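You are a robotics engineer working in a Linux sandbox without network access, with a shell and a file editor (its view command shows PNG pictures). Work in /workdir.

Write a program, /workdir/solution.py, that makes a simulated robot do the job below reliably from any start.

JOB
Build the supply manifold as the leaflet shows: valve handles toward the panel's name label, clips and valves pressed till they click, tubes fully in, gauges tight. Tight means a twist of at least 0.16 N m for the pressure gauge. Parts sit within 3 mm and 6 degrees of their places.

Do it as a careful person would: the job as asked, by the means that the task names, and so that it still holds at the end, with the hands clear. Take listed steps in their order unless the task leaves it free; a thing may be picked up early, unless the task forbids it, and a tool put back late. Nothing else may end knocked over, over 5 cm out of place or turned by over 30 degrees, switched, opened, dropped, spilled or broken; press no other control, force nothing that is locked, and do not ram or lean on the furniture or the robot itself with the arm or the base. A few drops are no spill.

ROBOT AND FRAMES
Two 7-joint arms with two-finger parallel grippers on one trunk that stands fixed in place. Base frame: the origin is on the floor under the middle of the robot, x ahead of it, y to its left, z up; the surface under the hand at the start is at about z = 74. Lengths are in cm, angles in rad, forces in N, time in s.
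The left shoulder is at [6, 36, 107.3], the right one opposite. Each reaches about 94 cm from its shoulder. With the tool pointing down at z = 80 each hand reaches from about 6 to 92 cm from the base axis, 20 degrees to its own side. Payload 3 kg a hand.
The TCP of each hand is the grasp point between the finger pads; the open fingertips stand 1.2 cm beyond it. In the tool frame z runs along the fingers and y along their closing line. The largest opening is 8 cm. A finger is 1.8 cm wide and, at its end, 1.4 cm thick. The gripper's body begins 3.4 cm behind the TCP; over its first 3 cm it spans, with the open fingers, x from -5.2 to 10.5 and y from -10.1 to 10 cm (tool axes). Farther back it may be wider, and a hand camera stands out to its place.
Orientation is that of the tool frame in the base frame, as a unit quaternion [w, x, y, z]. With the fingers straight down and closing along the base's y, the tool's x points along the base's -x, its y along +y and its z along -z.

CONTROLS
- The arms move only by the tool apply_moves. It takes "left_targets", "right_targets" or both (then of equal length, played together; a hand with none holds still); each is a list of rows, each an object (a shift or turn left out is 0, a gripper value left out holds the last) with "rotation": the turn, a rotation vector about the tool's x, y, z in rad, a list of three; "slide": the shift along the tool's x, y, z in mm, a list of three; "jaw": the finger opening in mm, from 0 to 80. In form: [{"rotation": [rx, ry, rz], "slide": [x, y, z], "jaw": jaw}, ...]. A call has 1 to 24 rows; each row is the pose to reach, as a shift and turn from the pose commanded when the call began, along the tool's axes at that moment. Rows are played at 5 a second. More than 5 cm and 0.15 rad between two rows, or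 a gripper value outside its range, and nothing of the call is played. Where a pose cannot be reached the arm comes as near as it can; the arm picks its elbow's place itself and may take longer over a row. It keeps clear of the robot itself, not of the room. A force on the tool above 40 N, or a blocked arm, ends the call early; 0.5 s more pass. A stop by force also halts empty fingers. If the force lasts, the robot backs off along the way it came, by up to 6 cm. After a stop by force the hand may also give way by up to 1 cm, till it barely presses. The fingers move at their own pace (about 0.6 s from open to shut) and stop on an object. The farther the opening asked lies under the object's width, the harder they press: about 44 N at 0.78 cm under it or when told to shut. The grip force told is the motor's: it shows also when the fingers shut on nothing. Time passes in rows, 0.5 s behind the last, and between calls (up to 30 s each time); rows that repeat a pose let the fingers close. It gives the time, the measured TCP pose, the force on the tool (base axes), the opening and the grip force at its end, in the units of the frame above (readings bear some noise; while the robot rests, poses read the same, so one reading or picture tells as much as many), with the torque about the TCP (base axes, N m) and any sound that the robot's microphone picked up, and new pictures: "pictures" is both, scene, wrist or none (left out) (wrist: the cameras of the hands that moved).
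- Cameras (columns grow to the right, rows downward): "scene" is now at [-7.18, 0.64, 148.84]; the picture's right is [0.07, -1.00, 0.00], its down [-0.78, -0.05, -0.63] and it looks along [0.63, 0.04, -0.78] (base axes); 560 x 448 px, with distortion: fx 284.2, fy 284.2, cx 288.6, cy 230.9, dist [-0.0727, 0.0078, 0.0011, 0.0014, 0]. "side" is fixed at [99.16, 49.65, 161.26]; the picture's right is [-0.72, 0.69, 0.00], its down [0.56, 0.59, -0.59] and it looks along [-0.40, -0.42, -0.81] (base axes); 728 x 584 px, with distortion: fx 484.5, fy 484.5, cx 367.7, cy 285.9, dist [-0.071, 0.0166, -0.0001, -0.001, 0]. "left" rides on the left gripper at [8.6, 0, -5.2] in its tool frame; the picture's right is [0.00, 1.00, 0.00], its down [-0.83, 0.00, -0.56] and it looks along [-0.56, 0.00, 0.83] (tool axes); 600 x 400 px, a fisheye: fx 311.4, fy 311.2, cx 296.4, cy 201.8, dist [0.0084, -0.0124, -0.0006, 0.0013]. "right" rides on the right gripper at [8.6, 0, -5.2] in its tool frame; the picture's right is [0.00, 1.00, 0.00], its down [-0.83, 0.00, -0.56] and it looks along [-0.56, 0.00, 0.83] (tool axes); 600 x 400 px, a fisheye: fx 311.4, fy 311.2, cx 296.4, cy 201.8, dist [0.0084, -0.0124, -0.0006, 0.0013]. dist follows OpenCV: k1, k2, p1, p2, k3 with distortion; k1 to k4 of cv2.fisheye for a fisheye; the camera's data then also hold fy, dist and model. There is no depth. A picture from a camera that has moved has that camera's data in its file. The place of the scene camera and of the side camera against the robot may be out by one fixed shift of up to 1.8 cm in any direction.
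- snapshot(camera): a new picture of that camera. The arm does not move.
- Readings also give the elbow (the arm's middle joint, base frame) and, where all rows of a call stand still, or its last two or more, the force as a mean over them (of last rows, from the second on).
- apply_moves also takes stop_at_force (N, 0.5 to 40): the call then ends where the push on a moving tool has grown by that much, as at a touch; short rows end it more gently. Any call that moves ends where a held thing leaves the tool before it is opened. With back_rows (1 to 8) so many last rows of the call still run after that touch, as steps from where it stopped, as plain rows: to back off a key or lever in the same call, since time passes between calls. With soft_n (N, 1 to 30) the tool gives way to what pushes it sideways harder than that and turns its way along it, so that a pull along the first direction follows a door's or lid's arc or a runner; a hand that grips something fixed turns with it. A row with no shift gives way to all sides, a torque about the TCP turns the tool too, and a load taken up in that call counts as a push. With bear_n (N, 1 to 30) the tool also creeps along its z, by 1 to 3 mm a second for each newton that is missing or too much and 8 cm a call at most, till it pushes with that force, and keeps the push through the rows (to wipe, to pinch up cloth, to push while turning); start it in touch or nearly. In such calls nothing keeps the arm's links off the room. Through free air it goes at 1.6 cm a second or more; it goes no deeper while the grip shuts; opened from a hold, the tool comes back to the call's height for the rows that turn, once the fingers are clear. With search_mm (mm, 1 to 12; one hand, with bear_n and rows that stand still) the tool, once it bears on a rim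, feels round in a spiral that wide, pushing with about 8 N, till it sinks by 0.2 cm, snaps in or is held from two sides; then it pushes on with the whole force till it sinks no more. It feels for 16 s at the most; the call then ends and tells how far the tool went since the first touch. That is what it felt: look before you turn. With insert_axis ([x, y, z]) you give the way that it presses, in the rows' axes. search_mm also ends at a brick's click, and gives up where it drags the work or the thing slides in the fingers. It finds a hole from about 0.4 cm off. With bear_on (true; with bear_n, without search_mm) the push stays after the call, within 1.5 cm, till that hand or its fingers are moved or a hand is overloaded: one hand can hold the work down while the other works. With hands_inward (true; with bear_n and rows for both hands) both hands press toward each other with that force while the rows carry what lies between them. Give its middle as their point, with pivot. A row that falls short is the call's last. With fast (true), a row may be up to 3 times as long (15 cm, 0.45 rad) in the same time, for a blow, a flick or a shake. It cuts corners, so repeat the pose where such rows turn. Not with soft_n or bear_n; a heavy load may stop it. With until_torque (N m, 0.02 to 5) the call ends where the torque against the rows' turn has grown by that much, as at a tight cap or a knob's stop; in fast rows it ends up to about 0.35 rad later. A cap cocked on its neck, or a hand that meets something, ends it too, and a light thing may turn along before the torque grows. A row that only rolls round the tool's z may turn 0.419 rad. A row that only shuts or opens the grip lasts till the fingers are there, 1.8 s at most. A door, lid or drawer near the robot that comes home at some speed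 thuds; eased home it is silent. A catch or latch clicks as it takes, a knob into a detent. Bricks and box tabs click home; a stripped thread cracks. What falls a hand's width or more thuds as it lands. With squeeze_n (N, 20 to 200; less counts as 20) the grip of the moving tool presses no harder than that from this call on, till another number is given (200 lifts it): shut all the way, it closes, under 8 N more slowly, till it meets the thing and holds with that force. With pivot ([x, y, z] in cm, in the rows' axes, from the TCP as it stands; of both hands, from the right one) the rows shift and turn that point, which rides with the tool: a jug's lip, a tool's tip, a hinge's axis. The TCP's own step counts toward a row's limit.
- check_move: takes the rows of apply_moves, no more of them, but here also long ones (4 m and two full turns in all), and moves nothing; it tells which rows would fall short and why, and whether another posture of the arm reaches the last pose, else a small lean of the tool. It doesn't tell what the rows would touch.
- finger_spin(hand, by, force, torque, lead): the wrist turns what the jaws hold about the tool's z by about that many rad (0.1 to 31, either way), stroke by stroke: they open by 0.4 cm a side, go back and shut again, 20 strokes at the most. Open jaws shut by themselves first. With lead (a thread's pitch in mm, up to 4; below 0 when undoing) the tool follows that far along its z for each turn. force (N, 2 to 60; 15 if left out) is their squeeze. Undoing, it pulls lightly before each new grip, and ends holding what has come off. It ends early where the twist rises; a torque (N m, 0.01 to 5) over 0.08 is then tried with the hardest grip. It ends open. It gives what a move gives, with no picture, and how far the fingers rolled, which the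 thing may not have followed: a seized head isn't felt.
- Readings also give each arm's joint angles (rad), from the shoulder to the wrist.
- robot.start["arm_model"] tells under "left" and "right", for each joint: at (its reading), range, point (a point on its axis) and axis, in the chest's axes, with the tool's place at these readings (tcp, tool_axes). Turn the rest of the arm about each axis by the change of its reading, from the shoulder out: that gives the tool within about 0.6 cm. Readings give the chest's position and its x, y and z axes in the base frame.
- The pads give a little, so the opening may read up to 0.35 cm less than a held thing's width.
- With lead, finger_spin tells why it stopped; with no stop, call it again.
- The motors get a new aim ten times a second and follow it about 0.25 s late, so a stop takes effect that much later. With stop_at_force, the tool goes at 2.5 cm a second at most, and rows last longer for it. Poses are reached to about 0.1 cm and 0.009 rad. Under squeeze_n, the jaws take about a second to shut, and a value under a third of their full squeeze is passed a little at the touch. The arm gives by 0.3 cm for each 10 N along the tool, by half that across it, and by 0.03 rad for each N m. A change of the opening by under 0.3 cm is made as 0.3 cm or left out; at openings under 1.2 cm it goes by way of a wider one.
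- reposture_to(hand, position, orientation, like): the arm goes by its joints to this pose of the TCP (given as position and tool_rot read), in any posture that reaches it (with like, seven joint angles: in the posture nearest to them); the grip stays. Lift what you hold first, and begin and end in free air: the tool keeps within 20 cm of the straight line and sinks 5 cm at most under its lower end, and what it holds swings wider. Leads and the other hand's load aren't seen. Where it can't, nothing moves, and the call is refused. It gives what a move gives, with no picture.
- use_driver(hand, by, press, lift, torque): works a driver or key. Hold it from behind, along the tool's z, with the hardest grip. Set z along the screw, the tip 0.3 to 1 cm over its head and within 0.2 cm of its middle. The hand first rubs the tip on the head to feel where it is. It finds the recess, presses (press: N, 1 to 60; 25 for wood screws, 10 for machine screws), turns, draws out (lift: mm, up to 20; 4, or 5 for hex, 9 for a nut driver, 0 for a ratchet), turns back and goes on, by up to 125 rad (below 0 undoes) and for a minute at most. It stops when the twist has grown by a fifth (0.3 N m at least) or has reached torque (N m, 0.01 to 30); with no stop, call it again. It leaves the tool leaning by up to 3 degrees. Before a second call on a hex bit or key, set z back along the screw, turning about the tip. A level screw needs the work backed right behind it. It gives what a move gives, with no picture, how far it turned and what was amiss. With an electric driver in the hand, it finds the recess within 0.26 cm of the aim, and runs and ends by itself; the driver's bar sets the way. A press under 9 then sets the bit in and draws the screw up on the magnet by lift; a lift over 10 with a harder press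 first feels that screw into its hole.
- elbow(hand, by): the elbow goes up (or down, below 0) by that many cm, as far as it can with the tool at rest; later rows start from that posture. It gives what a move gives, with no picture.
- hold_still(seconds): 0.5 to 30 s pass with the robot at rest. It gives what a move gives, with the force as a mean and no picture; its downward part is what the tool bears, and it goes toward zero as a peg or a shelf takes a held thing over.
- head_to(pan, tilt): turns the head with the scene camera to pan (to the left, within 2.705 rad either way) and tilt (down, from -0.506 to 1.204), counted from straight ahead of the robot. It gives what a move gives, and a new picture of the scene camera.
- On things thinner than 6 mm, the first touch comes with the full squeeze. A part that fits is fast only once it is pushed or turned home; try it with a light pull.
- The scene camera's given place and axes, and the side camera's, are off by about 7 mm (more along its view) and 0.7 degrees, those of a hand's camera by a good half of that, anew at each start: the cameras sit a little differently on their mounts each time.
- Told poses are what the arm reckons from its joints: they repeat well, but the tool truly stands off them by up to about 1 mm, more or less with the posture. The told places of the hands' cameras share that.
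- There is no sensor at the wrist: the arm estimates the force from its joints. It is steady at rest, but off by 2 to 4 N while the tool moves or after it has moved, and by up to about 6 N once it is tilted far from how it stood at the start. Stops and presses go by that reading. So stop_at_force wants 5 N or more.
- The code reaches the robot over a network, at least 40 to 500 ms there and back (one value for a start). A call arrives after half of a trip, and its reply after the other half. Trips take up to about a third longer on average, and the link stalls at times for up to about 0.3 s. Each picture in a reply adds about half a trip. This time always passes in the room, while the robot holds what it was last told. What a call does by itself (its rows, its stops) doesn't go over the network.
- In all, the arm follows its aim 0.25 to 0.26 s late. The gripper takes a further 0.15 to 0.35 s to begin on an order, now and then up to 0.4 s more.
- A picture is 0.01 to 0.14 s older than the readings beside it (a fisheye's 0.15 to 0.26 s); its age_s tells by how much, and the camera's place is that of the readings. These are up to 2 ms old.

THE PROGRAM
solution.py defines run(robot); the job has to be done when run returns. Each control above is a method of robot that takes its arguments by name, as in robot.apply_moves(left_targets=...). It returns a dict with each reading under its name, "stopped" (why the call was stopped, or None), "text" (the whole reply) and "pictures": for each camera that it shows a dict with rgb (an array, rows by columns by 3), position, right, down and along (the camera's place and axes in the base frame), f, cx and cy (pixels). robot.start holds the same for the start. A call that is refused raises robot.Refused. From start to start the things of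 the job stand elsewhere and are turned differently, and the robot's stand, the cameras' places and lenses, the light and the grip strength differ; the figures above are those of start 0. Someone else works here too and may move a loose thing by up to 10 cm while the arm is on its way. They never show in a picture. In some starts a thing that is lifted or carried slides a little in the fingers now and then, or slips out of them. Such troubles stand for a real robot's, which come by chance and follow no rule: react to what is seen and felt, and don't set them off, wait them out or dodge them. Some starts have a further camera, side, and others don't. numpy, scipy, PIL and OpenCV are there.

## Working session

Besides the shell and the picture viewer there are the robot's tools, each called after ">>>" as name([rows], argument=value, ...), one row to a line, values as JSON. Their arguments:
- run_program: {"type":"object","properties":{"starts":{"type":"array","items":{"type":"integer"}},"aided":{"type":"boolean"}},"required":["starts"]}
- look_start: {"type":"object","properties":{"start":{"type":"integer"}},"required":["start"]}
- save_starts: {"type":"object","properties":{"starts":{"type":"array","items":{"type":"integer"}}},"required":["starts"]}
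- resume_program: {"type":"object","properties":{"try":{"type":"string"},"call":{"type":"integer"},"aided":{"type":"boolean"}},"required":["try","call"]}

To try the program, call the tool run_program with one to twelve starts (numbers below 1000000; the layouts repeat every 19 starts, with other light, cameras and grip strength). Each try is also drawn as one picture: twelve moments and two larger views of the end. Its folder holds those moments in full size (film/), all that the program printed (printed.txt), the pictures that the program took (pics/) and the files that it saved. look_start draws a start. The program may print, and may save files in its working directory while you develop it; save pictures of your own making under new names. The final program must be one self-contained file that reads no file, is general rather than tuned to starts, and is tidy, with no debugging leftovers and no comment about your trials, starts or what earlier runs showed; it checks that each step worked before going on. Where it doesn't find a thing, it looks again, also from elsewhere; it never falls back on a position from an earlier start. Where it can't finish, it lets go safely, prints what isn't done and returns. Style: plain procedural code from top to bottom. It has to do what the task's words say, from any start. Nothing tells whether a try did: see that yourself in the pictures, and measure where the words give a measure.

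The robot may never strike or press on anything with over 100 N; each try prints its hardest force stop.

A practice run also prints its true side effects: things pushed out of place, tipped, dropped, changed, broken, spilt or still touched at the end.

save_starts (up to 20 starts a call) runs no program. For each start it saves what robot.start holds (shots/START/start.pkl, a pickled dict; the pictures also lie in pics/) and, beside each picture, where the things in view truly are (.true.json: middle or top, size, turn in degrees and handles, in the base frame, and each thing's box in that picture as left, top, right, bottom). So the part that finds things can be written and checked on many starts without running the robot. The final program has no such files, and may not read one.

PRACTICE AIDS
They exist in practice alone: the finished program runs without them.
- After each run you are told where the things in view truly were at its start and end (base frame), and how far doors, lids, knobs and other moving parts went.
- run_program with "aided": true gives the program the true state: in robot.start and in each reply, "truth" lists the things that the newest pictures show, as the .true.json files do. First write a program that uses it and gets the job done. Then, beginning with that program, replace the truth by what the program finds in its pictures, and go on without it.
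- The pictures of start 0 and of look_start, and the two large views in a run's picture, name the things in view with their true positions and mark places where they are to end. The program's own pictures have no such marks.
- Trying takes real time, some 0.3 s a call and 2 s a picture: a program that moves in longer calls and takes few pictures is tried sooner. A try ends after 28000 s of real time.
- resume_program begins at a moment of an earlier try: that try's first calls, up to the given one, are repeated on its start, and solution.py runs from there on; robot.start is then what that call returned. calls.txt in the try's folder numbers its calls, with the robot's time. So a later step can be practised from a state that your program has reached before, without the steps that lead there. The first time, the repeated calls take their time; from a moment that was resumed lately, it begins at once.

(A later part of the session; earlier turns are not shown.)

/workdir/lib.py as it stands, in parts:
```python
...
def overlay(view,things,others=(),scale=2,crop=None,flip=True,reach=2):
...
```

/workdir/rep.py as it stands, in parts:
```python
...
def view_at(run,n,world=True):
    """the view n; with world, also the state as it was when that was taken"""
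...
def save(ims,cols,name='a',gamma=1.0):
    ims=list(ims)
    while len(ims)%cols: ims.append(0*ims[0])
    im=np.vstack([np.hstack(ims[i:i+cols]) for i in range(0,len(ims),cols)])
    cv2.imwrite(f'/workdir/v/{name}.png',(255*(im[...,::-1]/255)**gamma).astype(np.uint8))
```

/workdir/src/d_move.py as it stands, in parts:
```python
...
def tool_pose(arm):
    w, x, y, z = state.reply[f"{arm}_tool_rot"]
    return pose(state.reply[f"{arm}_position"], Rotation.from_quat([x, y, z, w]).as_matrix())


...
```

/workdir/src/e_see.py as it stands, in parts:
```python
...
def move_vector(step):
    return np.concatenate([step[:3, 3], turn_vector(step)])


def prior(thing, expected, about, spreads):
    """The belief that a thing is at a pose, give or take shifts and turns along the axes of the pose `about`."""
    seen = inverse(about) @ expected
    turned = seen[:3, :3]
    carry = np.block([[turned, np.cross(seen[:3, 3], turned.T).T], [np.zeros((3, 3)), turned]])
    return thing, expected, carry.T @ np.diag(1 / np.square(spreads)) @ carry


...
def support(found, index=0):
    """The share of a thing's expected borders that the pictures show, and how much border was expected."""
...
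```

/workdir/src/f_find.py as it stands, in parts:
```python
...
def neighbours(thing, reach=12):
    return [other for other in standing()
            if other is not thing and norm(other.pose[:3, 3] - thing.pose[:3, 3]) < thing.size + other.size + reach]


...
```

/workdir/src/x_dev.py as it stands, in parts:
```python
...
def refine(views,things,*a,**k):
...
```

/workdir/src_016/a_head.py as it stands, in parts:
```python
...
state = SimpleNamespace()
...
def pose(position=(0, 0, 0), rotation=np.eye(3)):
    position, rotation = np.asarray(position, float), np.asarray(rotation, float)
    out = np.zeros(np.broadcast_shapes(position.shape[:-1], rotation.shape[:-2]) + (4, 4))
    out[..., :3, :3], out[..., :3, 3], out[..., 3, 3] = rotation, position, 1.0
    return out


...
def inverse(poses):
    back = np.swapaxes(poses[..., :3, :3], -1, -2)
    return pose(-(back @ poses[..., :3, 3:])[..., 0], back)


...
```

```bash
cd /workdir; L=runs/017_start206/log.txt; grep -n 'finger\|handle_offset\|sits_on\|^mount\|^!!\|^press\|push_from' $L | cut -c1-330; echo; n=$(grep -n 'finge' $L | head -1 | cut -d: -f1); sed -n "$((n-12)),$((n+10))p" $L | cut -c1-400
```

```text
137:sits_on_seat: True sup 0.79/190 off [ 0.16 -0.03  0.11] r[ 0.3 -0.2 -0.1] T[err [-0.1  -0.37  0.02] dyaw -0 tilt 0/0 z 79.5] panel T[err [-0.05 -0.23  0.01] dyaw -0 tilt 0/0 z 77.4]
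138:mount: DONE header off seat [ 0.16 -0.03  0.11] r[ 0.3 -0.2 -0.1] in panel [0.16 4.97 4.31] r[ 0.3 -0.2 -0.1] t=171.1
169:press: False
179:sits_on_seat: True sup 0.91/66 off [ 0.04 -0.01  0.04] r[0.  1.7 0.4] T[err [ 0.04 -0.22  0.  ] dyaw -180 tilt 2/0 z 80.4] panel T[err [ 0.08 -0.17  0.01] dyaw -0 tilt 0/0 z 77.4]
180:mount: DONE clip off seat [ 0.04 -0.01  0.04] r[0.  1.7 0.4] in panel [-12.16   4.99   6.34] r[0.  1.7 0.4] t=215.6
216:press: False
226:sits_on_seat: True sup 0.67/54 off [ 0.02 -0.    0.04] r[-0.1  0.1  0.2] T[err [ 0.01 -0.19  0.  ] dyaw 0 tilt 0/0 z 80.4] panel T[err [ 0.09 -0.2   0.01] dyaw -0 tilt 0/0 z 77.4]
227:mount: DONE clip off seat [ 0.02 -0.    0.04] r[-0.1  0.1  0.2] in panel [12.22  5.    6.34] r[-0.1  0.1  0.2] t=266.3
257:  #162 364.0 finge l  {'by': 31, 'force': 15, 'torque': 0.3, 'lead': 1.4} -> p=[71.07, 1.13, 84.32] F=[0.12, 0.63, 0.42] M=[-0.17, -0.13, -0.07] o=6.28 g=0.1 | fingers rolled: 16.755 / strokes: 6
262:sits_on_seat: True sup 0.79/110 off [ 0.01 -0.02  0.06] r[ 1.6 -3.1  0. ] T[err [-0.03 -0.23 -0.02] dyaw 140 tilt 4/0 z 82.4] panel T[err [ 0.08 -0.29  0.04] dyaw -0 tilt 0/0 z 77.4]
263:mount: DONE gauge off seat [ 0.01 -0.02  0.06] r[ 1.6 -3.1  0. ] in panel [8.05 4.91 8.29] r[ 1.6 -3.1  0. ] t=368.4
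272:handle_offset: -0.051 views [170, 172]  T[err [ 0.04 -0.2  -0.1 ] dyaw -1 tilt 90/90 z 76.1]
279:handle_offset: -0.029 views [174, 177]  T[err [ 0.07 -0.22 -0.22] dyaw -1 tilt 90/90 z 76.1]
285:handle_offset: 0.029 views [179, 181]  T[err [ 0.02 -0.07 -0.25] dyaw 176 tilt 89/90 z 76.1]
335:press: False
346:sits_on_seat: True sup 0.70/94 off [ 0.03 -0.05  0.09] r[ 0.4 -0.6  0.1] T[err [-0.14  0.04  0.02] dyaw -1 tilt 1/1 z 83.3] panel T[err [-0.02  0.03 -0.01] dyaw -0 tilt 0/0 z 77.4]
347:mount: DONE valve off seat [ 0.03 -0.05  0.09] r[ 0.4 -0.6  0.1] in panel [2.52 4.94 9.29] r[ 0.4 -0.6  0.1] t=481.0
407:press: False
417:sits_on_seat: True sup 0.73/114 off [ 0.02 -0.03  0.1 ] r[0.8 0.7 0.1] T[err [-0.1   0.05 -0.09] dyaw -0 tilt 1/0 z 83.3] panel T[err [-0.01  0.01 -0.01] dyaw -0 tilt 0/0 z 77.4]
418:mount: DONE valve off seat [ 0.02 -0.03  0.1 ] r[0.8 0.7 0.1] in panel [-2.91  4.95  9.18] r[0.8 0.7 0.1] t=573.2
467:press: True
486:press: True
492:push_from_above: DONE
495:sits_on_seat: True sup 0.95/50 off [-0.08 -0.09 -0.1 ] r[-0.1  0.1  0. ] T[err [ 0.04 -0.23 -0.06] dyaw -142 tilt 0/0 z 88.0] panel T[err [ 0.11 -0.23 -0.  ] dyaw -0 tilt 0/0 z 77.4]
496:mount: DONE tube off seat [-0.08 -0.09 -0.1 ] r[-0.1  0.1  0. ] in panel [ 2.52  4.94 13.89] r[-0.1  0.1  0. ] t=657.1
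548:press: True
567:press: True
573:push_from_above: DONE
576:sits_on_seat: True sup 0.94/36 off [-0.   -0.03 -0.05] r[0.  0.3 0. ] T[err [ 0.1  -0.13  0.02] dyaw 114 tilt 0/0 z 88.0] panel T[err [ 0.12 -0.19  0.01] dyaw -0 tilt 0/0 z 77.4]
577:mount: DONE tube off seat [-0.   -0.03 -0.05] r[0.  0.3 0. ] in panel [-2.97  4.96 13.96] r[0.  0.3 0. ] t=736.2

fit_panel: sup 0.87/271 moved [ 0.06 -0.03  0.03] r[-0. -0.  0.]
astray: h0.69/175 | [-0.01  0.1  -0.02] r[0.2 0.3 0.1]
fit_held: gauge sup 0.53 moved in tool [ 0.06  0.   -0.07] r[ 0.8 -0.7  0. ] now [71.36  1.12 86.41] r[  0.4   0.9 -91.8] T[err [-0.03  0.28 -0.01] dyaw -106 tilt 1/1 z 86.4]
  #158 292.1 apply l 7r [-2.1  0.3 25.4] 0.02 j-1 {'stop_at_force': 9} -> p=[71.07, 1.19, 85.28] F=[0.5, 0.4, 0.4] M=[-0.25, 0.14, 0.06] o=4.16 g=36.5 | 
  #159 look left pic 160
fit_panel: sup 0.82/216 moved [ 0.   -0.   -0.03] r[-0.   0.  -0.1]
astray: h0.67/159 | [-0.01  0.02 -0.04] r[ 0.   0.1 -0.2]
fit_held: gauge sup 0.55 moved in tool [-0.02  0.01  0.09] r[ 0.3 -0.3  0. ] now [71.23  1.12 83.81] r[ -0.5   0.7 -92.3] T[err [ 0.04  0.28 -0.01] dyaw -105 tilt 1/0 z 83.8]
line_up: DONE
  #160 295.6 apply l 6r [-0.3 -0.  15.6] 0.0 j-1 {'stop_at_force': 8} -> p=[71.04, 1.18, 84.28] F=[-0.2, 0.7, 0.8] M=[-0.17, 0.11, 0.08] o=4.16 g=36.8 | stopped in row 6 (left hand): the force on the tool changed by as much as was asked; the commanded pose now lies on the row's line, as far along as the tool got
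  #161 look left pic 162
fit_held: gauge sup 0.52 moved in tool [0.01 0.01 0.03] r[-0.2 -0.7  0. ] now [71.18  1.09 82.78] r[ -1.2   1.1 -92.4] T[err [-0.01  0.21  0.02] dyaw -105 tilt 1/0 z 82.8]
  #162 364.0 finge l  {'by': 31, 'force': 15, 'torque': 0.3, 'lead': 1.4} -> p=[71.07, 1.13, 84.32] F=[0.12, 0.63, 0.42] M=[-0.17, -0.13, -0.07] o=6.28 g=0.1 | fingers rolled: 16.755 / strokes: 6
  #163 366.1 apply l 5r [0. 0. 0.] 0.0 j51.0  -> p=[71.07, 1.13, 84.32] F=[-0.02, 0.83, 0.53] M=[-0.18, -0.11, -0.05] o=5.09 g=0.1 | 
  #164 368.4 apply l 7r [  0.   0. -50.] 0.0 j-1  -> p=[70.99, 1.2, 89.28] F=[-0.4, 0.8, -2.7] M=[-0.34, -0.27, -0.22] o=5.09 g=0.2 | 
  #165 look left pic 166
fit_panel: sup 0.85/362 moved [0.03 0.02 0.02] r[ 0. -0. -0.]
sits_on_seat: True sup 0.79/110 off [ 0.01 -0.02  0.06] r[ 1.6 -3.1  0. ] T[err [-0.03 -0.23 -0.02] dyaw 140 tilt 4/0 z 82.4] panel T[err [ 0.08 -0.29  0.04] dyaw -0 tilt 0/0 z 77.4]
mount: DONE gauge off seat [ 0.01 -0.02  0.06] r[ 1.6 -3.1  0. ] in panel [8.05 4.91 8.29] r[ 1.6 -3.1  0. ] t=368.4
== checkpoint 165
  #166 373.3 apply l 17r [-144.1  -62.8    6.5] 1.96 j-1  -> p=[70.03, 16.92, 88.43] F=[0.4, 0.6, 1.4] M=[-0.2, -0.07, 0.01] o=5.09 g=0.0 | 
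  #167 377.5 apply l 17r [ 107.6 -104.2    4.5] 1.96 j-1  -> p=[69.22, 31.91, 87.71] F=[-0.6, -1.1, -0.2] M=[-0.09, -0.21, -0.19] o=5.09 g=0.0 | 
  #168 381.8 apply l 17r [ 54.8 134.3  -4.6] 1.96 j-1  -> p=[68.22, 46.31, 86.92] F=[-0.3, -0.3, 1.2] M=[-0.14, -0.12, 0.06] o=5.09 g=0.0 | 
```

```bash
cd /workdir && L=runs/017_start192/log.txt; n=$(grep -n 'finge' $L | head -1 | cut -d: -f1); sed -n "$((n-14)),$((n+6))p" $L | cut -c1-420; grep 'sits_on' $L | cut -c1-250; echo; L=runs/017_start200/log.txt; grep -n 'finge\|handle_offset\|sits_on\|^mount\|^!!\|^press\|push_from' $L | cut -c1-330
```

```text
  #159 258.4 apply r 10r [ 6.   0.6 -7.1] 0.22 j-1 {'stop_at_force': 9} -> p=[61.61, -14.1, 85.77] F=[-1.2, -1.2, 1.0] M=[0.16, -0.09, -0.06] o=4.12 g=34.9 | 
  #160 look right pic 161
fit_panel: sup 0.83/141 moved [-0.    0.03 -0.  ] r[-0.  0. -0.]
astray: h0.63/126 | [-0.01  0.02  0.03] r[0.3 0.5 0.5]
fit_held: gauge sup 0.28 moved in tool [ 0.01 -0.03  0.01] r[-1.  -0.1  0.5] now [ 62.19 -14.39  83.55] r[  1.1   0.  -87.2] DOUBT T?
  #161 260.3 apply r 2r [-1.5  1.   0.5] 0.02 j-1 {'stop_at_force': 9} -> p=[61.81, -14.09, 85.75] F=[-1.2, -1.0, -0.2] M=[0.0, -0.04, -0.06] o=4.12 g=35.3 | 
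  #162 look right pic 163
fit_panel: sup 0.85/137 moved [-0.   -0.03  0.  ] r[-0. -0. -0.]
astray: h0.65/123 | [-0.03  0.01  0.02] r[0.2 0.2 0.3]
fit_held: gauge sup 0.33 moved in tool [ 0.01 -0.01 -0.03] r[ 0.7  0.2 -0.1] now [ 62.33 -14.42  83.55] r[ -0.5   0.2 -86.8] DOUBT T?
line_up: DONE
  #163 263.0 apply r 6r [ 3.6  0.2 15.4] 0.0 j-1 {'stop_at_force': 8} -> p=[61.82, -14.08, 84.92] F=[0.1, -2.0, 1.7] M=[0.23, 0.12, -0.08] o=4.12 g=35.0 | stopped in row 6 (right hand): the force on the tool changed by as much as was asked; the commanded pose now lies on the row's line, as far along as the tool got
  #164 look right pic 165
fit_held: gauge sup 0.38 moved in tool [ 0.04  0.01 -0.06] r[ 0.7 -1.  -0.3] now [ 62.32 -14.42  82.78] r[ -1.   -1.2 -86.7] DOUBT T?
  #165 293.1 finge r  {'by': 31, 'force': 15, 'torque': 0.3, 'lead': 1.4} -> p=[61.42, -13.96, 86.66] F=[0.14, -0.48, 2.26] M=[0.05, 0.01, -0.16] o=0.0 g=24.8 | fingers rolled: 1.047 / strokes: 1 / stopped: the grip shut on nothing
  #166 295.2 apply r 5r [0. 0. 0.] 0.0 j51.0  -> p=[61.42, -13.96, 86.65] F=[-0.15, -0.34, 0.64] M=[0.04, -0.01, -0.16] o=5.08 g=0.1 | 
  #167 297.2 apply r 7r [  0.   0. -50.] 0.0 j-1  -> p=[60.49, -13.33, 91.56] F=[0.8, 0.0, 0.5] M=[-0.01, 0.22, -0.25] o=5.08 g=0.0 | 
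  #168 look right pic 169
fit_panel: sup 0.83/377 moved [0.09 0.03 0.03] r[-0. -0.  0.]
sits_on_seat: False sup 0.05/97 off [-0.14 -0.16  0.27] r[ 0.6 -0.1 -0. ] T? panel T[err [ 0.11 -0.09  0.03] dyaw 0 tilt 0/0 z 77.4]
  #169 300.5 apply r 12r [ -9.   -3.2 -29.1] 1.33 j-1  -> p=[60.25, -12.1, 94.35] F=[0.2, -0.6, -1.5] M=[-0.02, 0.06, -0.07] o=5.08 g=0.1 | 
sits_on_seat: True sup 0.82/152 off [ 0.    0.12 -0.15] r[ 1.2  0.2 -0.1] T[err [-0.    0.08 -0.22] dyaw -0 tilt 1/0 z 79.5] panel T[err [0.01 0.01 0.03] dyaw 0 tilt 0/0 z 77.4]
sits_on_seat: True sup 0.90/65 off [ 0.04 -0.    0.01] r[ 0.1  1.2 -0.4] T[err [-0.05  0.03 -0.03] dyaw 180 tilt 1/0 z 80.4] panel T[err [0.   0.02 0.  ] dyaw 0 tilt 0/0 z 77.4]
sits_on_seat: True sup 0.86/66 off [0.02 0.01 0.06] r[ 1.5 -0.8  0.8] T[err [-0.05 -0.04  0.03] dyaw -179 tilt 2/0 z 80.4] panel T[err [-0.01 -0.01  0.02] dyaw 0 tilt 0/0 z 77.4]
sits_on_seat: False sup 0.05/97 off [-0.14 -0.16  0.27] r[ 0.6 -0.1 -0. ] T? panel T[err [ 0.11 -0.09  0.03] dyaw 0 tilt 0/0 z 77.4]
sits_on_seat: False sup 0.53/377 off [-0.21 -1.37  0.3 ] r[16.  -2.5 -0.1] T? panel T[err [ 0.09 -0.04  0.06] dyaw 0 tilt 0/0 z 77.4]

127:sits_on_seat: True sup 0.70/202 off [-0.06 -0.06  0.07] r[-0.3  0.1 -0. ] T[err [-0.09  0.01  0.  ] dyaw 0 tilt 0/0 z 79.5] panel T[err [-0.05  0.03  0.03] dyaw 0 tilt 0/0 z 77.4]
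128:mount: DONE header off seat [-0.06 -0.06  0.07] r[-0.3  0.1 -0. ] in panel [-0.06  4.94  4.27] r[-0.3  0.1 -0. ] t=154.5
158:press: False
168:sits_on_seat: True sup 0.82/63 off [-0.04 -0.    0.01] r[-0.1 -1.5  0.1] T[err [0.   0.12 0.01] dyaw -180 tilt 1/0 z 80.4] panel T[err [-0.04  0.07  0.04] dyaw 0 tilt 0/0 z 77.4]
169:mount: DONE clip off seat [-0.04 -0.    0.01] r[-0.1 -1.5  0.1] in panel [-12.24   5.     6.31] r[-0.1 -1.5  0.1] t=192.2
205:press: False
215:sits_on_seat: True sup 0.82/65 off [-0.    0.    0.07] r[ 0.8  0.3 -0. ] T? panel T[err [ 0.01 -0.01  0.02] dyaw 0 tilt 0/0 z 77.4]
216:mount: DONE clip off seat [-0.    0.    0.07] r[ 0.8  0.3 -0. ] in panel [12.2   5.    6.37] r[ 0.8  0.3 -0. ] t=232.8
265:  #167 351.0 finge l  {'by': 31, 'force': 15, 'torque': 0.3, 'lead': 1.4} -> p=[47.73, -2.29, 84.18] F=[1.62, -0.49, -0.44] M=[0.11, 0.15, -0.05] o=6.31 g=0.0 | fingers rolled: 17.104 / strokes: 6
270:sits_on_seat: True sup 0.78/100 off [ 0.11 -0.04  0.25] r[2.8 0.2 0.1] T[err [-0.05  0.09 -0.11] dyaw -156 tilt 3/0 z 82.4] panel T[err [-0.11  0.06  0.01] dyaw 0 tilt 0/0 z 77.4]
271:mount: DONE gauge off seat [ 0.11 -0.04  0.25] r[2.8 0.2 0.1] in panel [8.12 4.89 8.21] r[2.8 0.2 0.1] t=354.8
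280:handle_offset: -0.017 views [175, 177]  T[err [-0.05  0.18 -0.18] dyaw -2 tilt 90/89 z 75.8]
286:handle_offset: 0.072 views [179, 181]  T[err [-0.03  0.03 -0.2 ] dyaw 176 tilt 90/90 z 76.3]
292:handle_offset: 0.061 views [183, 185]  T[err [-0.06  0.02 -0.13] dyaw 178 tilt 89/90 z 75.2]
340:press: False
349:sits_on_seat: True sup 0.77/79 off [0.04 0.07 0.26] r[ 1.  -0.1 -2.5] T[err [-0.13 -0.07  0.15] dyaw -1 tilt 1/1 z 83.3] panel T[err [-0.07 -0.    0.01] dyaw -0 tilt 0/0 z 77.4]
350:mount: DONE valve off seat [0.04 0.07 0.26] r[ 1.  -0.1 -2.5] in panel [2.57 5.06 9.4 ] r[ 1.  -0.1 -2.5] t=446.6
398:press: False
407:sits_on_seat: True sup 0.75/79 off [0.1  0.11 0.22] r[ 1.5 -0.  -1.8] T[err [-0.16 -0.14  0.08] dyaw -1 tilt 1/1 z 83.3] panel T[err [-0.07  0.    0.  ] dyaw -0 tilt 0/0 z 77.4]
408:mount: DONE valve off seat [0.1  0.11 0.22] r[ 1.5 -0.  -1.8] in panel [-2.85  5.08  9.35] r[ 1.5 -0.  -1.8] t=507.3
443:press: True
461:press: True
466:push_from_above: DONE
469:sits_on_seat: True sup 0.98/46 off [ 0.12  0.06 -0.27] r[-2.5 -0.5 -0.2] T[err [-0.07  0.12 -0.05] dyaw -26 tilt 3/0 z 88.0] panel T[err [-0.12  0.05  0.02] dyaw -0 tilt 0/0 z 77.4]
470:mount: DONE tube off seat [ 0.12  0.06 -0.27] r[-2.5 -0.5 -0.2] in panel [ 2.48  4.87 13.88] r[-2.5 -0.5 -0.2] t=564.9
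514:press: True
530:press: False
532:push_from_above: DONE
535:sits_on_seat: False sup 0.04/57 off [ 0.24 -0.07  1.46] r[-0.3 -0.7  0.1] T? panel T[err [-0.14 -0.01  0.03] dyaw -0 tilt 0/0 z 77.4]
551:sits_on_seat: False sup 0.04/247 off [ 0.43 -0.09  1.58] r[-0.9 -0.6  0. ] T? panel T[err [-0.02  0.01  0.07] dyaw 0 tilt 0/0 z 77.4]
```

```bash
cd /workdir && L=runs/017_start200/log.txt; sed -n 488,534p $L | cut -c1-300; echo; sed -n 432,466p $L | grep -v '^astray\|^fit_panel' | cut -c1-200
```

```text
fit_panel: sup 0.85/265 moved [ 0.04 -0.02  0.02] r[ 0.  -0.   0.1]
astray: v0.80/49 | [-0.01  0.07  0.01] r[-0.1 -0.1  0.2]
fit_held: tube sup 0.92 moved in tool [-0.02  0.05  0.02] r[0.4 0.  0. ] now [58.5  -3.45 93.15] r[ -0.    0.8 173.1] T[err [-0.01  0.05  0.05] dyaw -142 tilt 1/1 z 93.2]
  #311 586.1 apply l 7r [-0.2  0.5 25.1] 0.01 j-1 {'stop_at_force': 9} -> p=[58.53, -3.54, 91.41] F=[1.3, -0.2, -0.2] M=[0.07, 0.12, 0.03] o=1.6 g=43.1 | 
  #312 look left pic 313
fit_panel: sup 0.84/274 moved [-0.03  0.06  0.  ] r[ 0.   0.  -0.1]
astray: v0.65/41 | [-0.03  0.01 -0.01] r[ 0.4  0.1 -0. ]
fit_held: tube sup 0.90 moved in tool [0.02 0.   0.06] r[-0.  -0.6 -0. ] now [58.52 -3.48 90.58] r[ -1.1  -0.2 173.1] T[err [-0.02  0.01  0.12] dyaw -142 tilt 1/1 z 90.7]
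  #313 587.4 apply l 2r [ 0.5 -0.1 -0.6] 0.01 j-1 {'stop_at_force': 9} -> p=[58.43, -3.51, 91.41] F=[2.2, -0.2, 0.5] M=[0.05, 0.18, 0.0] o=1.6 g=43.2 | 
  #314 look left pic 315
fit_panel: sup 0.85/273 moved [-0.01 -0.05 -0.01] r[-0. -0.  0.]
astray: v0.67/30 | [-0.01  0.01 -0.01] r[ 0.1  0.  -0. ]
fit_held: tube sup 0.86 moved in tool [-0.04  0.01  0.06] r[ 0.1 -0.2  0. ] now [58.45 -3.43 90.52] r[ -0.7  -0.1 172.6] T[err [-0.07  0.06  0.18] dyaw -142 tilt 0/1 z 90.7]
  #315 588.7 apply l 2r [-0.2 -0.2 -1.1] 0.01 j-1 {'stop_at_force': 9} -> p=[58.43, -3.5, 91.62] F=[2.0, 0.1, -0.6] M=[0.12, 0.19, 0.03] o=1.6 g=43.1 | 
  #316 look left pic 317
fit_panel: sup 0.86/275 moved [0.01 0.   0.01] r[ 0.  0. -0.]
astray: v0.66/37 | [-0.01  0.01 -0.  ] r[0.1 0.1 0.1]
fit_held: tube sup 0.92 moved in tool [-0.03  0.    0.08] r[ 0.1 -0.9  0. ] now [58.49 -3.42 90.65] r[ -1.2  -0.2 173. ] T[err [-0.11  0.07  0.25] dyaw -142 tilt 1/2 z 90.9]
line_up: DONE
  #317 590.8 apply l 9r [-0.8 -0.1 24.7] 0.0 j-1 {'stop_at_force': 8} -> p=[58.47, -3.53, 90.7] F=[-0.1, -0.1, 0.1] M=[0.13, 0.01, -0.04] o=1.6 g=42.7 | stopped in row 6 (left hand): the force on the tool changed by as much as was asked; the commanded pose now lies on the row's line, as far along as
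  #318 591.8 apply l 2r [0.2 0.  3.2] 0.0 j-1  -> p=[58.44, -3.54, 90.7] F=[0.4, 0.5, 5.3] M=[0.2, 0.04, -0.05] o=1.6 g=42.9 | 
  #319 592.8 apply l 2r [0.1 0.1 3.2] 0.0 j-1  -> p=[58.43, -3.56, 90.69] F=[-0.4, 1.0, 11.2] M=[0.31, 0.15, -0.05] o=1.6 g=42.8 | 
  #320 593.8 apply l 2r [0.2 0.2 3.2] 0.0 j-1  -> p=[58.42, -3.55, 90.68] F=[-1.8, 1.1, 16.1] M=[0.31, 0.2, -0.06] o=1.6 g=42.6 | 
  #321 594.8 apply l 2r [0.4 0.2 3.2] 0.0 j-1  -> p=[58.43, -3.56, 90.68] F=[-2.9, 2.2, 22.2] M=[0.25, 0.3, -0.07] o=1.6 g=42.8 | 
  #322 595.9 apply l 2r [0.6 0.4 3.2] 0.0 j-1  -> p=[58.44, -3.58, 90.67] F=[-2.2, 3.2, 28.7] M=[0.29, 0.33, -0.08] o=1.6 g=43.1 | 
  #323 596.9 apply l 2r [0.5 0.5 1.1] 0.0 j-1  -> p=[58.44, -3.57, 90.67] F=[0.4, 1.3, 29.9] M=[0.24, 0.32, -0.08] o=1.6 g=42.9 | 
press: True
  #324 597.9 apply l 2r [  0.4   0.2 -10.4] 0.0 j-1  -> p=[58.38, -3.53, 90.68] F=[4.0, -2.7, 10.7] M=[0.09, 0.03, -0.05] o=1.6 g=43.0 | 
  #325 598.9 apply l 2r [-0.1 -0.4 -3.8] 0.0 j-1  -> p=[58.33, -3.51, 90.66] F=[2.3, -0.5, 4.5] M=[0.07, 0.02, -0.06] o=1.6 g=42.8 | 
  #326 599.9 apply l 2r [ 0.  -0.1 -1.7] 0.0 j-1  -> p=[58.26, -3.47, 90.65] F=[2.6, 0.3, 2.9] M=[0.11, 0.12, -0.07] o=1.6 g=43.0 | 
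  #327 600.9 apply l 2r [-0.   0.  -1.2] 0.0 j-1  -> p=[58.24, -3.48, 90.65] F=[1.4, 0.6, 1.1] M=[0.02, 0.18, -0.06] o=1.6 g=43.0 | 
  #328 look left pic 329
fit_held: tube sup 0.87 moved in tool [0.07 0.   0.  ] r[-0.4  1.2 -0. ] now [58.2  -3.41 89.68] r[  0.9  -0.3 173. ] T[err [-0.02  0.09  0.22] dyaw -142 tilt 1/2 z 89.9]
  #329 603.1 apply l 5r [0. 0. 0.] 0.0 j25.0  -> p=[58.25, -3.47, 90.65] F=[1.54, 0.61, 0.76] M=[0.02, 0.17, -0.06] o=2.49 g=0.1 | 
  #330 605.2 apply l 7r [  0.   0. -50.] 0.0 j-1  -> p=[58.35, -3.46, 95.68] F=[2.3, -1.3, -0.3] M=[0.2, 0.22, -0.13] o=2.49 g=0.1 | 
  #331 606.5 apply l 3r [  2.    0.8 -19.4] 0.13 j0.0  -> p=[58.21, -3.35, 97.64] F=[0.4, 0.2, -1.0] M=[0.03, 0.08, -0.01] o=0.0 g=33.4 | 
  #332 608.2 apply l 4r [ 0.2 -0.6 22.1] 0.0 j0.0 {'stop_at_force': 9} -> p=[58.18, -3.53, 95.4] F=[1.1, 0.6, 0.4] M=[-0.05, 0.07, -0.06] o=0.0 g=33.2 | 
  #333 609.6 apply l 4r [-0.5  1.2  9.7] 0.0 j-1 {'stop_at_force': 8} -> p=[58.2, -3.36, 94.44] F=[0.4, -0.3, 0.1] M=[0.06, -0.01, 0.04] o=0.0 g=33.4 | 
  #334 610.6 apply l 2r [ 0.1 -0.1  3.2] 0.0 j-1  -> p=[58.18, -3.36, 94.15] F=[1.4, 0.5, 0.6] M=[0.0, 0.07, 0.05] o=0.0 g=33.5 | 
  #335 611.6 apply l 2r [-0.1 -0.   3.2] 0.0 j-1  -> p=[58.19, -3.36, 93.86] F=[0.5, -0.8, 0.1] M=[0.15, -0.04, 0.05] o=0.0 g=33.1 | 
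  #336 612.7 apply l 2r [ 0.1 -0.2  3.2] 0.0 j-1  -> p=[58.23, -3.35, 93.47] F=[1.3, 0.1, -1.2] M=[0.02, 0.0, 0.05] o=0.0 g=33.6 | 
  #337 613.7 apply l 2r [-0.  -0.1  3.2] 0.0 j-1  -> p=[58.22, -3.38, 93.12] F=[1.7, 0.6, 0.5] M=[-0.02, 0.07, 0.01] o=0.0 g=33.2 | 
press: False
  #338 615.5 apply l 6r [  0.2  -0.  -40. ] 0.0 j-1  -> p=[58.22, -3.3, 97.14] F=[1.1, 0.0, -1.9] M=[0.08, 0.17, 0.04] o=0.0 g=32.9 | 
push_from_above: DONE
  #339 look left pic 340
fit_panel: sup 0.86/261 moved [ 0.    0.07 -0.01] r[-0.  0. -0.]

fit_held: tube sup 0.93 moved in tool [-0.02  0.   -0.05] r[ 0.3 -0.1  0. ] now [53.36 -2.71 90.69] r[  0.6  -0.2 172.7] T[err [-0.01 -0.04  0.01] dyaw -27 tilt 0/0 z 90.7]
line_up: DONE
  #272 534.9 apply l 9r [-0.2  0.  25.2] 0.0 j-1 {'stop_at_force': 8} -> p=[53.38, -2.68, 88.88] F=[0.7, -2.3, 0.7] M=[0.07, 0.03, -0.05] o=1.58 g=42.7 | 
  #273 535.9 apply l 2r [-0.4 -0.   3.2] 0.0 j-1  -> p=[53.37, -2.74, 88.78] F=[-0.4, -1.9, 4.9] M=[0.12, 0.03, -0.08] o=1.58 g=42.9 | 
  #274 536.9 apply l 2r [-0.4 -0.2  3.2] 0.0 j-1  -> p=[53.4, -2.81, 88.76] F=[-1.0, -0.5, 10.7] M=[0.13, 0.18, -0.07] o=1.58 g=42.5 | 
  #275 537.9 apply l 2r [-0.2 -0.3  3.2] 0.0 j-1  -> p=[53.36, -2.86, 88.71] F=[-1.0, 0.7, 16.9] M=[0.09, 0.2, -0.04] o=1.58 g=43.1 | 
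  #276 538.9 apply l 2r [ 0.  -0.4  3.2] 0.0 j-1  -> p=[53.37, -2.87, 88.71] F=[-2.3, 2.7, 23.9] M=[0.14, 0.21, -0.04] o=1.58 g=43.5 | 
  #277 540.0 apply l 2r [ 0.3 -0.6  3.2] 0.0 j-1  -> p=[53.37, -2.86, 88.71] F=[-3.4, 2.2, 30.1] M=[0.14, 0.24, -0.02] o=1.58 g=42.9 | 
  #278 541.0 apply l 2r [ 0.2 -0.7  0.8] 0.0 j-1  -> p=[53.36, -2.86, 88.7] F=[-1.8, 2.3, 31.9] M=[0.13, 0.21, -0.04] o=1.58 g=43.0 | 
press: True
  #279 542.0 apply l 2r [  0.2  -0.4 -10.8] 0.0 j-1  -> p=[53.31, -2.79, 88.71] F=[4.6, -3.8, 7.4] M=[-0.13, -0.08, -0.04] o=1.58 g=43.2 | 
  #280 543.0 apply l 2r [-0.5  0.5 -2.5] 0.0 j-1  -> p=[53.27, -2.79, 88.71] F=[5.1, -3.3, 3.1] M=[-0.12, -0.12, -0.02] o=1.58 g=43.0 | 
  #281 544.0 apply l 2r [-0.4  0.5 -1. ] 0.0 j-1  -> p=[53.28, -2.78, 88.71] F=[3.9, -3.1, 1.5] M=[-0.11, -0.07, -0.02] o=1.58 g=42.8 | 
  #282 545.0 apply l 2r [-0.4  0.4 -0.5] 0.0 j-1  -> p=[53.3, -2.81, 88.71] F=[1.5, -1.0, -0.6] M=[0.01, 0.0, -0.01] o=1.58 g=43.3 | 
  #283 look left pic 284
fit_held: tube sup 0.90 moved in tool [ 0.01 -0.   -0.  ] r[0.2 2.9 0. ] now [53.26 -2.78 88.  ] r[  0.7  -4.5 172.8] T[err [ 0.11 -0.06 -0.  ] dyaw -27 tilt 3/0 z 88.0]
  #284 547.0 apply l 5r [0. 0. 0.] 0.0 j25.0  -> p=[53.25, -2.81, 88.72] F=[1.77, -0.45, -0.98] M=[0.13, 0.14, 0.0] o=2.47 g=0.1 | 
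  #285 549.2 apply l 7r [ -0.  -0. -50.] 0.0 j-1  -> p=[53.19, -2.88, 93.72] F=[0.8, 0.0, -2.2] M=[0.17, 0.13, -0.07] o=2.47 g=0.0 | 
  #286 550.5 apply l 3r [  1.1   0.5 -22.3] 0.13 j0.0  -> p=[53.3, -2.79, 95.9] F=[0.7, -0.1, -0.9] M=[0.06, 0.07, -0.03] o=0.0 g=33.2 | 
  #287 552.2 apply l 4r [-0.1 -0.4 21.5] 0.01 j0.0 {'stop_at_force': 9} -> p=[53.22, -2.74, 93.78] F=[1.9, 0.0, 1.4] M=[0.15, 0.17, 0.04] o=0.0 g=32.9 | 
  #288 553.8 apply l 5r [-0.4  0.3 10.3] 0.0 j-1 {'stop_at_force': 8} -> p=[53.29, -2.8, 92.93] F=[0.3, 0.3, 3.7] M=[0.15, 0.09, -0.02] o=0.0 g=33.1 | 
  #289 554.9 apply l 2r [ 0.1 -0.3  3.2] 0.0 j-1  -> p=[53.34, -2.85, 92.93] F=[0.1, 1.2, 10.5] M=[0.16, 0.13, -0.05] o=0.0 g=33.5 | 
  #290 555.9 apply l 2r [ 0.2 -0.3  3.2] 0.0 j-1  -> p=[53.32, -2.84, 92.92] F=[-0.9, 2.0, 16.4] M=[0.17, 0.08, -0.06] o=0.0 g=32.8 | 
  #291 556.9 apply l 2r [ 0.3 -0.4  3.2] 0.0 j-1  -> p=[53.36, -2.88, 92.92] F=[-1.3, 2.3, 22.7] M=[0.25, 0.12, -0.06] o=0.0 g=32.7 | 
  #292 558.0 apply l 2r [ 0.4 -0.5  3.2] 0.0 j-1  -> p=[53.33, -2.86, 92.91] F=[0.2, 2.8, 28.5] M=[0.23, 0.23, -0.03] o=0.0 g=33.0 | 
  #293 559.0 apply l 2r [ 0.4 -0.3  2. ] 0.0 j-1  -> p=[53.33, -2.88, 92.91] F=[-0.3, 3.6, 34.7] M=[0.26, 0.25, -0.02] o=0.0 g=32.9 | 
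  #294 560.0 apply l 2r [ 0.5 -0.3 -0.5] 0.0 j-1  -> p=[53.33, -2.84, 92.91] F=[-0.1, 1.9, 32.9] M=[0.21, 0.21, -0.03] o=0.0 g=33.3 | 
press: True
  #295 561.0 apply l 2r [  0.2  -0.1 -10.7] 0.0 j-1  -> p=[53.17, -2.71, 92.93] F=[1.9, -1.3, 11.9] M=[0.02, 0.05, 0.04] o=0.0 g=33.5 | 
  #296 562.0 apply l 2r [-0.2  0.  -3.6] 0.0 j-1  -> p=[53.13, -2.69, 92.95] F=[1.7, -0.4, 4.6] M=[0.08, 0.04, 0.01] o=0.0 g=33.4 | 
  #297 563.9 apply l 6r [ -0.1   0.2 -40. ] 0.0 j-1  -> p=[53.11, -2.63, 96.72] F=[0.7, -0.8, -1.0] M=[0.13, 0.04, -0.03] o=0.0 g=33.6 | 
  #298 564.9 apply l 2r [-0.6  0.2 -2.3] 0.0 j-1  -> p=[53.11, -2.62, 96.94] F=[0.6, 0.3, -1.1] M=[0.03, 0.02, -0.03] o=0.0 g=33.5 | 
push_from_above: DONE
```

```bash
cd /workdir && L=runs/017_start192/log.txt; n=$(grep -n 'plan_step.*gauge' $L | head -1 | cut -d: -f1); sed -n "$n,$((n+38))p" $L | grep -v '^astray\|^fit_panel' | cut -c1-260
```

```text
plan_step: 0.4s cost 0.7 gauge at [ 72.81 -39.31  76.16] r[  -0.4    0.4 -104.5] right w4.16 grasp [-0.   -0.    1.46] r[-155.9  -90.    -0. ] lean 0 way None mounting True goal [ 62.03 -14.44  82.06] r[  0.   -0.  -86.9]
  #144 229.5 apply r 20r [-368.2  -13.3  184.3] 2.36 j51.0  -> p=[72.79, -39.29, 91.53] F=[1.8, -2.9, 0.7] M=[0.15, 0.23, -0.08] o=5.1 g=0.1 | 
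  #145 look right pic 146
  #146 231.2 apply r 4r [ 0.8  0.1 99.2] 0.01 j51.0  -> p=[72.82, -39.43, 81.69] F=[-0.3, -1.4, 0.6] M=[0.1, 0.0, -0.12] o=5.1 g=0.0 | 
  #147 look right pic 148
  #148 234.1 apply r 10r [-2.2 -0.4 41. ] 0.01 j-1 {'stop_at_force': 9} -> p=[72.68, -39.2, 77.57] F=[-0.1, -2.9, 0.6] M=[0.28, 0.08, -0.08] o=5.1 g=0.1 | 
  #149 236.0 apply r 5r [0. 0. 0.] 0.0 j0.0  -> p=[72.67, -39.18, 77.56] F=[0.17, -3.2, 0.41] M=[0.32, 0.09, -0.1] o=4.13 g=35.2 | 
  #150 237.6 apply r 5r [0. 0. 0.] 0.0 j0.0  -> p=[72.67, -39.18, 77.56] F=[0.21, -3.16, 0.39] M=[0.28, 0.1, -0.09] o=4.13 g=35.0 | 
  #151 240.0 apply r 8r [  0.7   0.1 -40. ] 0.0 j-1 {'stop_at_force': 15.6} -> p=[72.69, -39.19, 81.62] F=[0.0, -1.0, -0.9] M=[0.08, 0.19, -0.17] o=4.13 g=35.1 | 
  #152 look right pic 153
fit_held: gauge sup 0.55 moved in tool [0.2  0.02 0.03] r[-0.1 -0.9  0. ] now [ 72.82 -39.35  80.14] r[  -0.4   -0.1 -104.6] T?
pick: DONE
  #153 245.3 apply l 18r [ 569.4 -230.5 -258.2] 1.51 j-1  -> p=[36.0, 37.93, 109.95] F=[1.3, -1.4, -1.0] M=[0.07, 0.01, -0.11] o=6.76 g=0.1 | 
  #154 248.7 apply r 14r [-117.2  -49.2  -66.9] 1.35 j-1  -> p=[67.63, -27.42, 87.96] F=[-0.7, -1.2, -0.1] M=[0.11, 0.11, -0.08] o=4.13 g=35.1 | 
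  #155 251.9 apply r 13r [-80.7 114.1   3.6] 1.48 j-1  -> p=[62.29, -14.57, 87.57] F=[-0.1, -2.0, 0.4] M=[0.19, 0.23, -0.05] o=4.13 g=35.0 | 
  #156 look right pic 157
fit_held: gauge sup 0.47 moved in tool [-0.17  0.02  0.  ] r[0.6 2.1 0.1] now [ 62.23 -14.52  86.09] r[ -1.2   1.7 -87.1] T?
  #157 254.9 apply r 7r [ 1.3  0.6 25.1] 0.03 j-1 {'stop_at_force': 9} -> p=[62.17, -14.43, 85.07] F=[1.6, -2.7, 1.2] M=[0.3, 0.22, -0.09] o=4.13 g=35.1 | 
  #158 look right pic 159
fit_held: gauge sup 0.52 moved in tool [-0.49 -0.04  0.87] r[-0.3 12.   0.4] now [ 62.31 -14.5   82.77] r[ -3.7  13.3 -86.9] DOUBT T?
  #159 258.4 apply r 10r [ 6.   0.6 -7.1] 0.22 j-1 {'stop_at_force': 9} -> p=[61.61, -14.1, 85.77] F=[-1.2, -1.2, 1.0] M=[0.16, -0.09, -0.06] o=4.12 g=34.9 | 
  #160 look right pic 161
fit_held: gauge sup 0.28 moved in tool [ 0.01 -0.03  0.01] r[-1.  -0.1  0.5] now [ 62.19 -14.39  83.55] r[  1.1   0.  -87.2] DOUBT T?
  #161 260.3 apply r 2r [-1.5  1.   0.5] 0.02 j-1 {'stop_at_force': 9} -> p=[61.81, -14.09, 85.75] F=[-1.2, -1.0, -0.2] M=[0.0, -0.04, -0.06] o=4.12 g=35.3 | 
  #162 look right pic 163
fit_held: gauge sup 0.33 moved in tool [ 0.01 -0.01 -0.03] r[ 0.7  0.2 -0.1] now [ 62.33 -14.42  83.55] r[ -0.5   0.2 -86.8] DOUBT T?
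line_up: DONE
  #163 263.0 apply r 6r [ 3.6  0.2 15.4] 0.0 j-1 {'stop_at_force': 8} -> p=[61.82, -14.08, 84.92] F=[0.1, -2.0, 1.7] M=[0.23, 0.12, -0.08] o=4.12 g=35.0 | stopped in row 6 (right hand): the force on the tool changed by as much as was asked; the commanded pose 
  #164 look right pic 165
```

```bash
cd /workdir && python3 crop.py 017_start192 2 1.3 130 130 470 400 157 159 161 165
```

```text
(no output)
```

View /workdir/v/a.png

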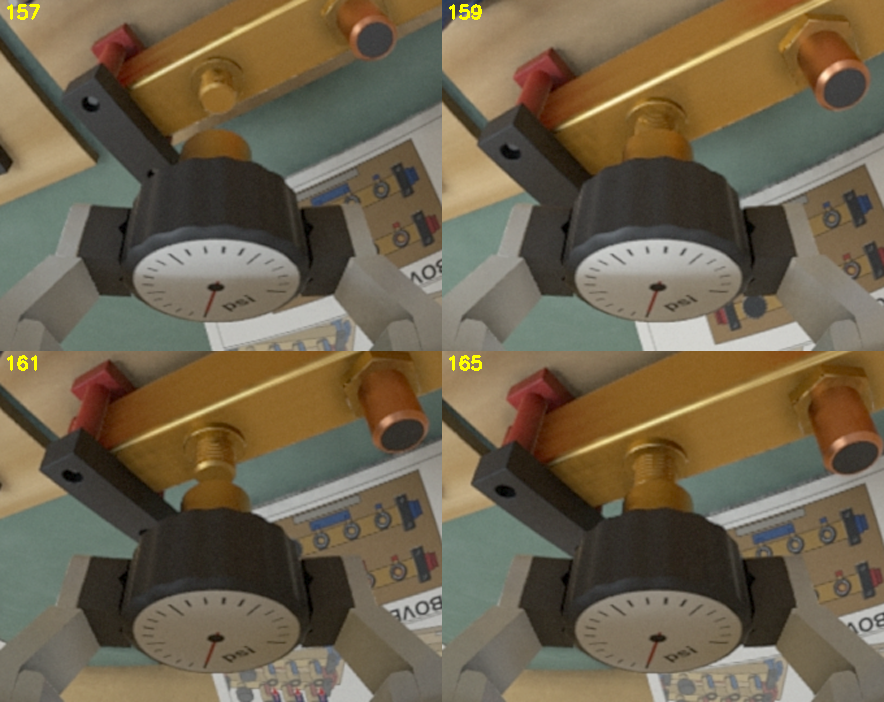

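```bash
cd /workdir && cat > t21.py <<'E'
from rep import *
ims=[]
for run,n in (('017_start192',153),('017_start192',159),('017_start206',157),('017_start206',162)):
    try: v=view_at(run,n)
    except KeyError: print('no',n); continue
    arm=v.camera; h=state.holds[arm]; t=h.thing; tool=tool_pose(arm)
    f=refine([v],[t],neighbours(t,25),(10,7,5,4,4),[prior(t,t.pose,tool,[0.12,0.04,0.08,0.02,0.06,0.02])])
    print(n,support(f),np.round(move_vector(inverse(tool)@t.pose@h.grasp),2))
    ims.append(overlay(v,[t],neighbours(t,25),3,(t.pose[:3,3]+Z*0.7,85),False,4))
save(ims,2)
E
python3 t21.py
```

```text
153 (0.546678795568805, 98.0) [ 0.2   0.02  0.03 -0.   -0.02  0.  ]
159 (0.4615632298790774, 84.0) [ 0.12 -0.02  0.    0.01  0.03 -0.  ]
no 157
162 (0.5175619131394599, 87.0) [ 0.01  0.01  0.03 -0.   -0.01  0.  ]
```

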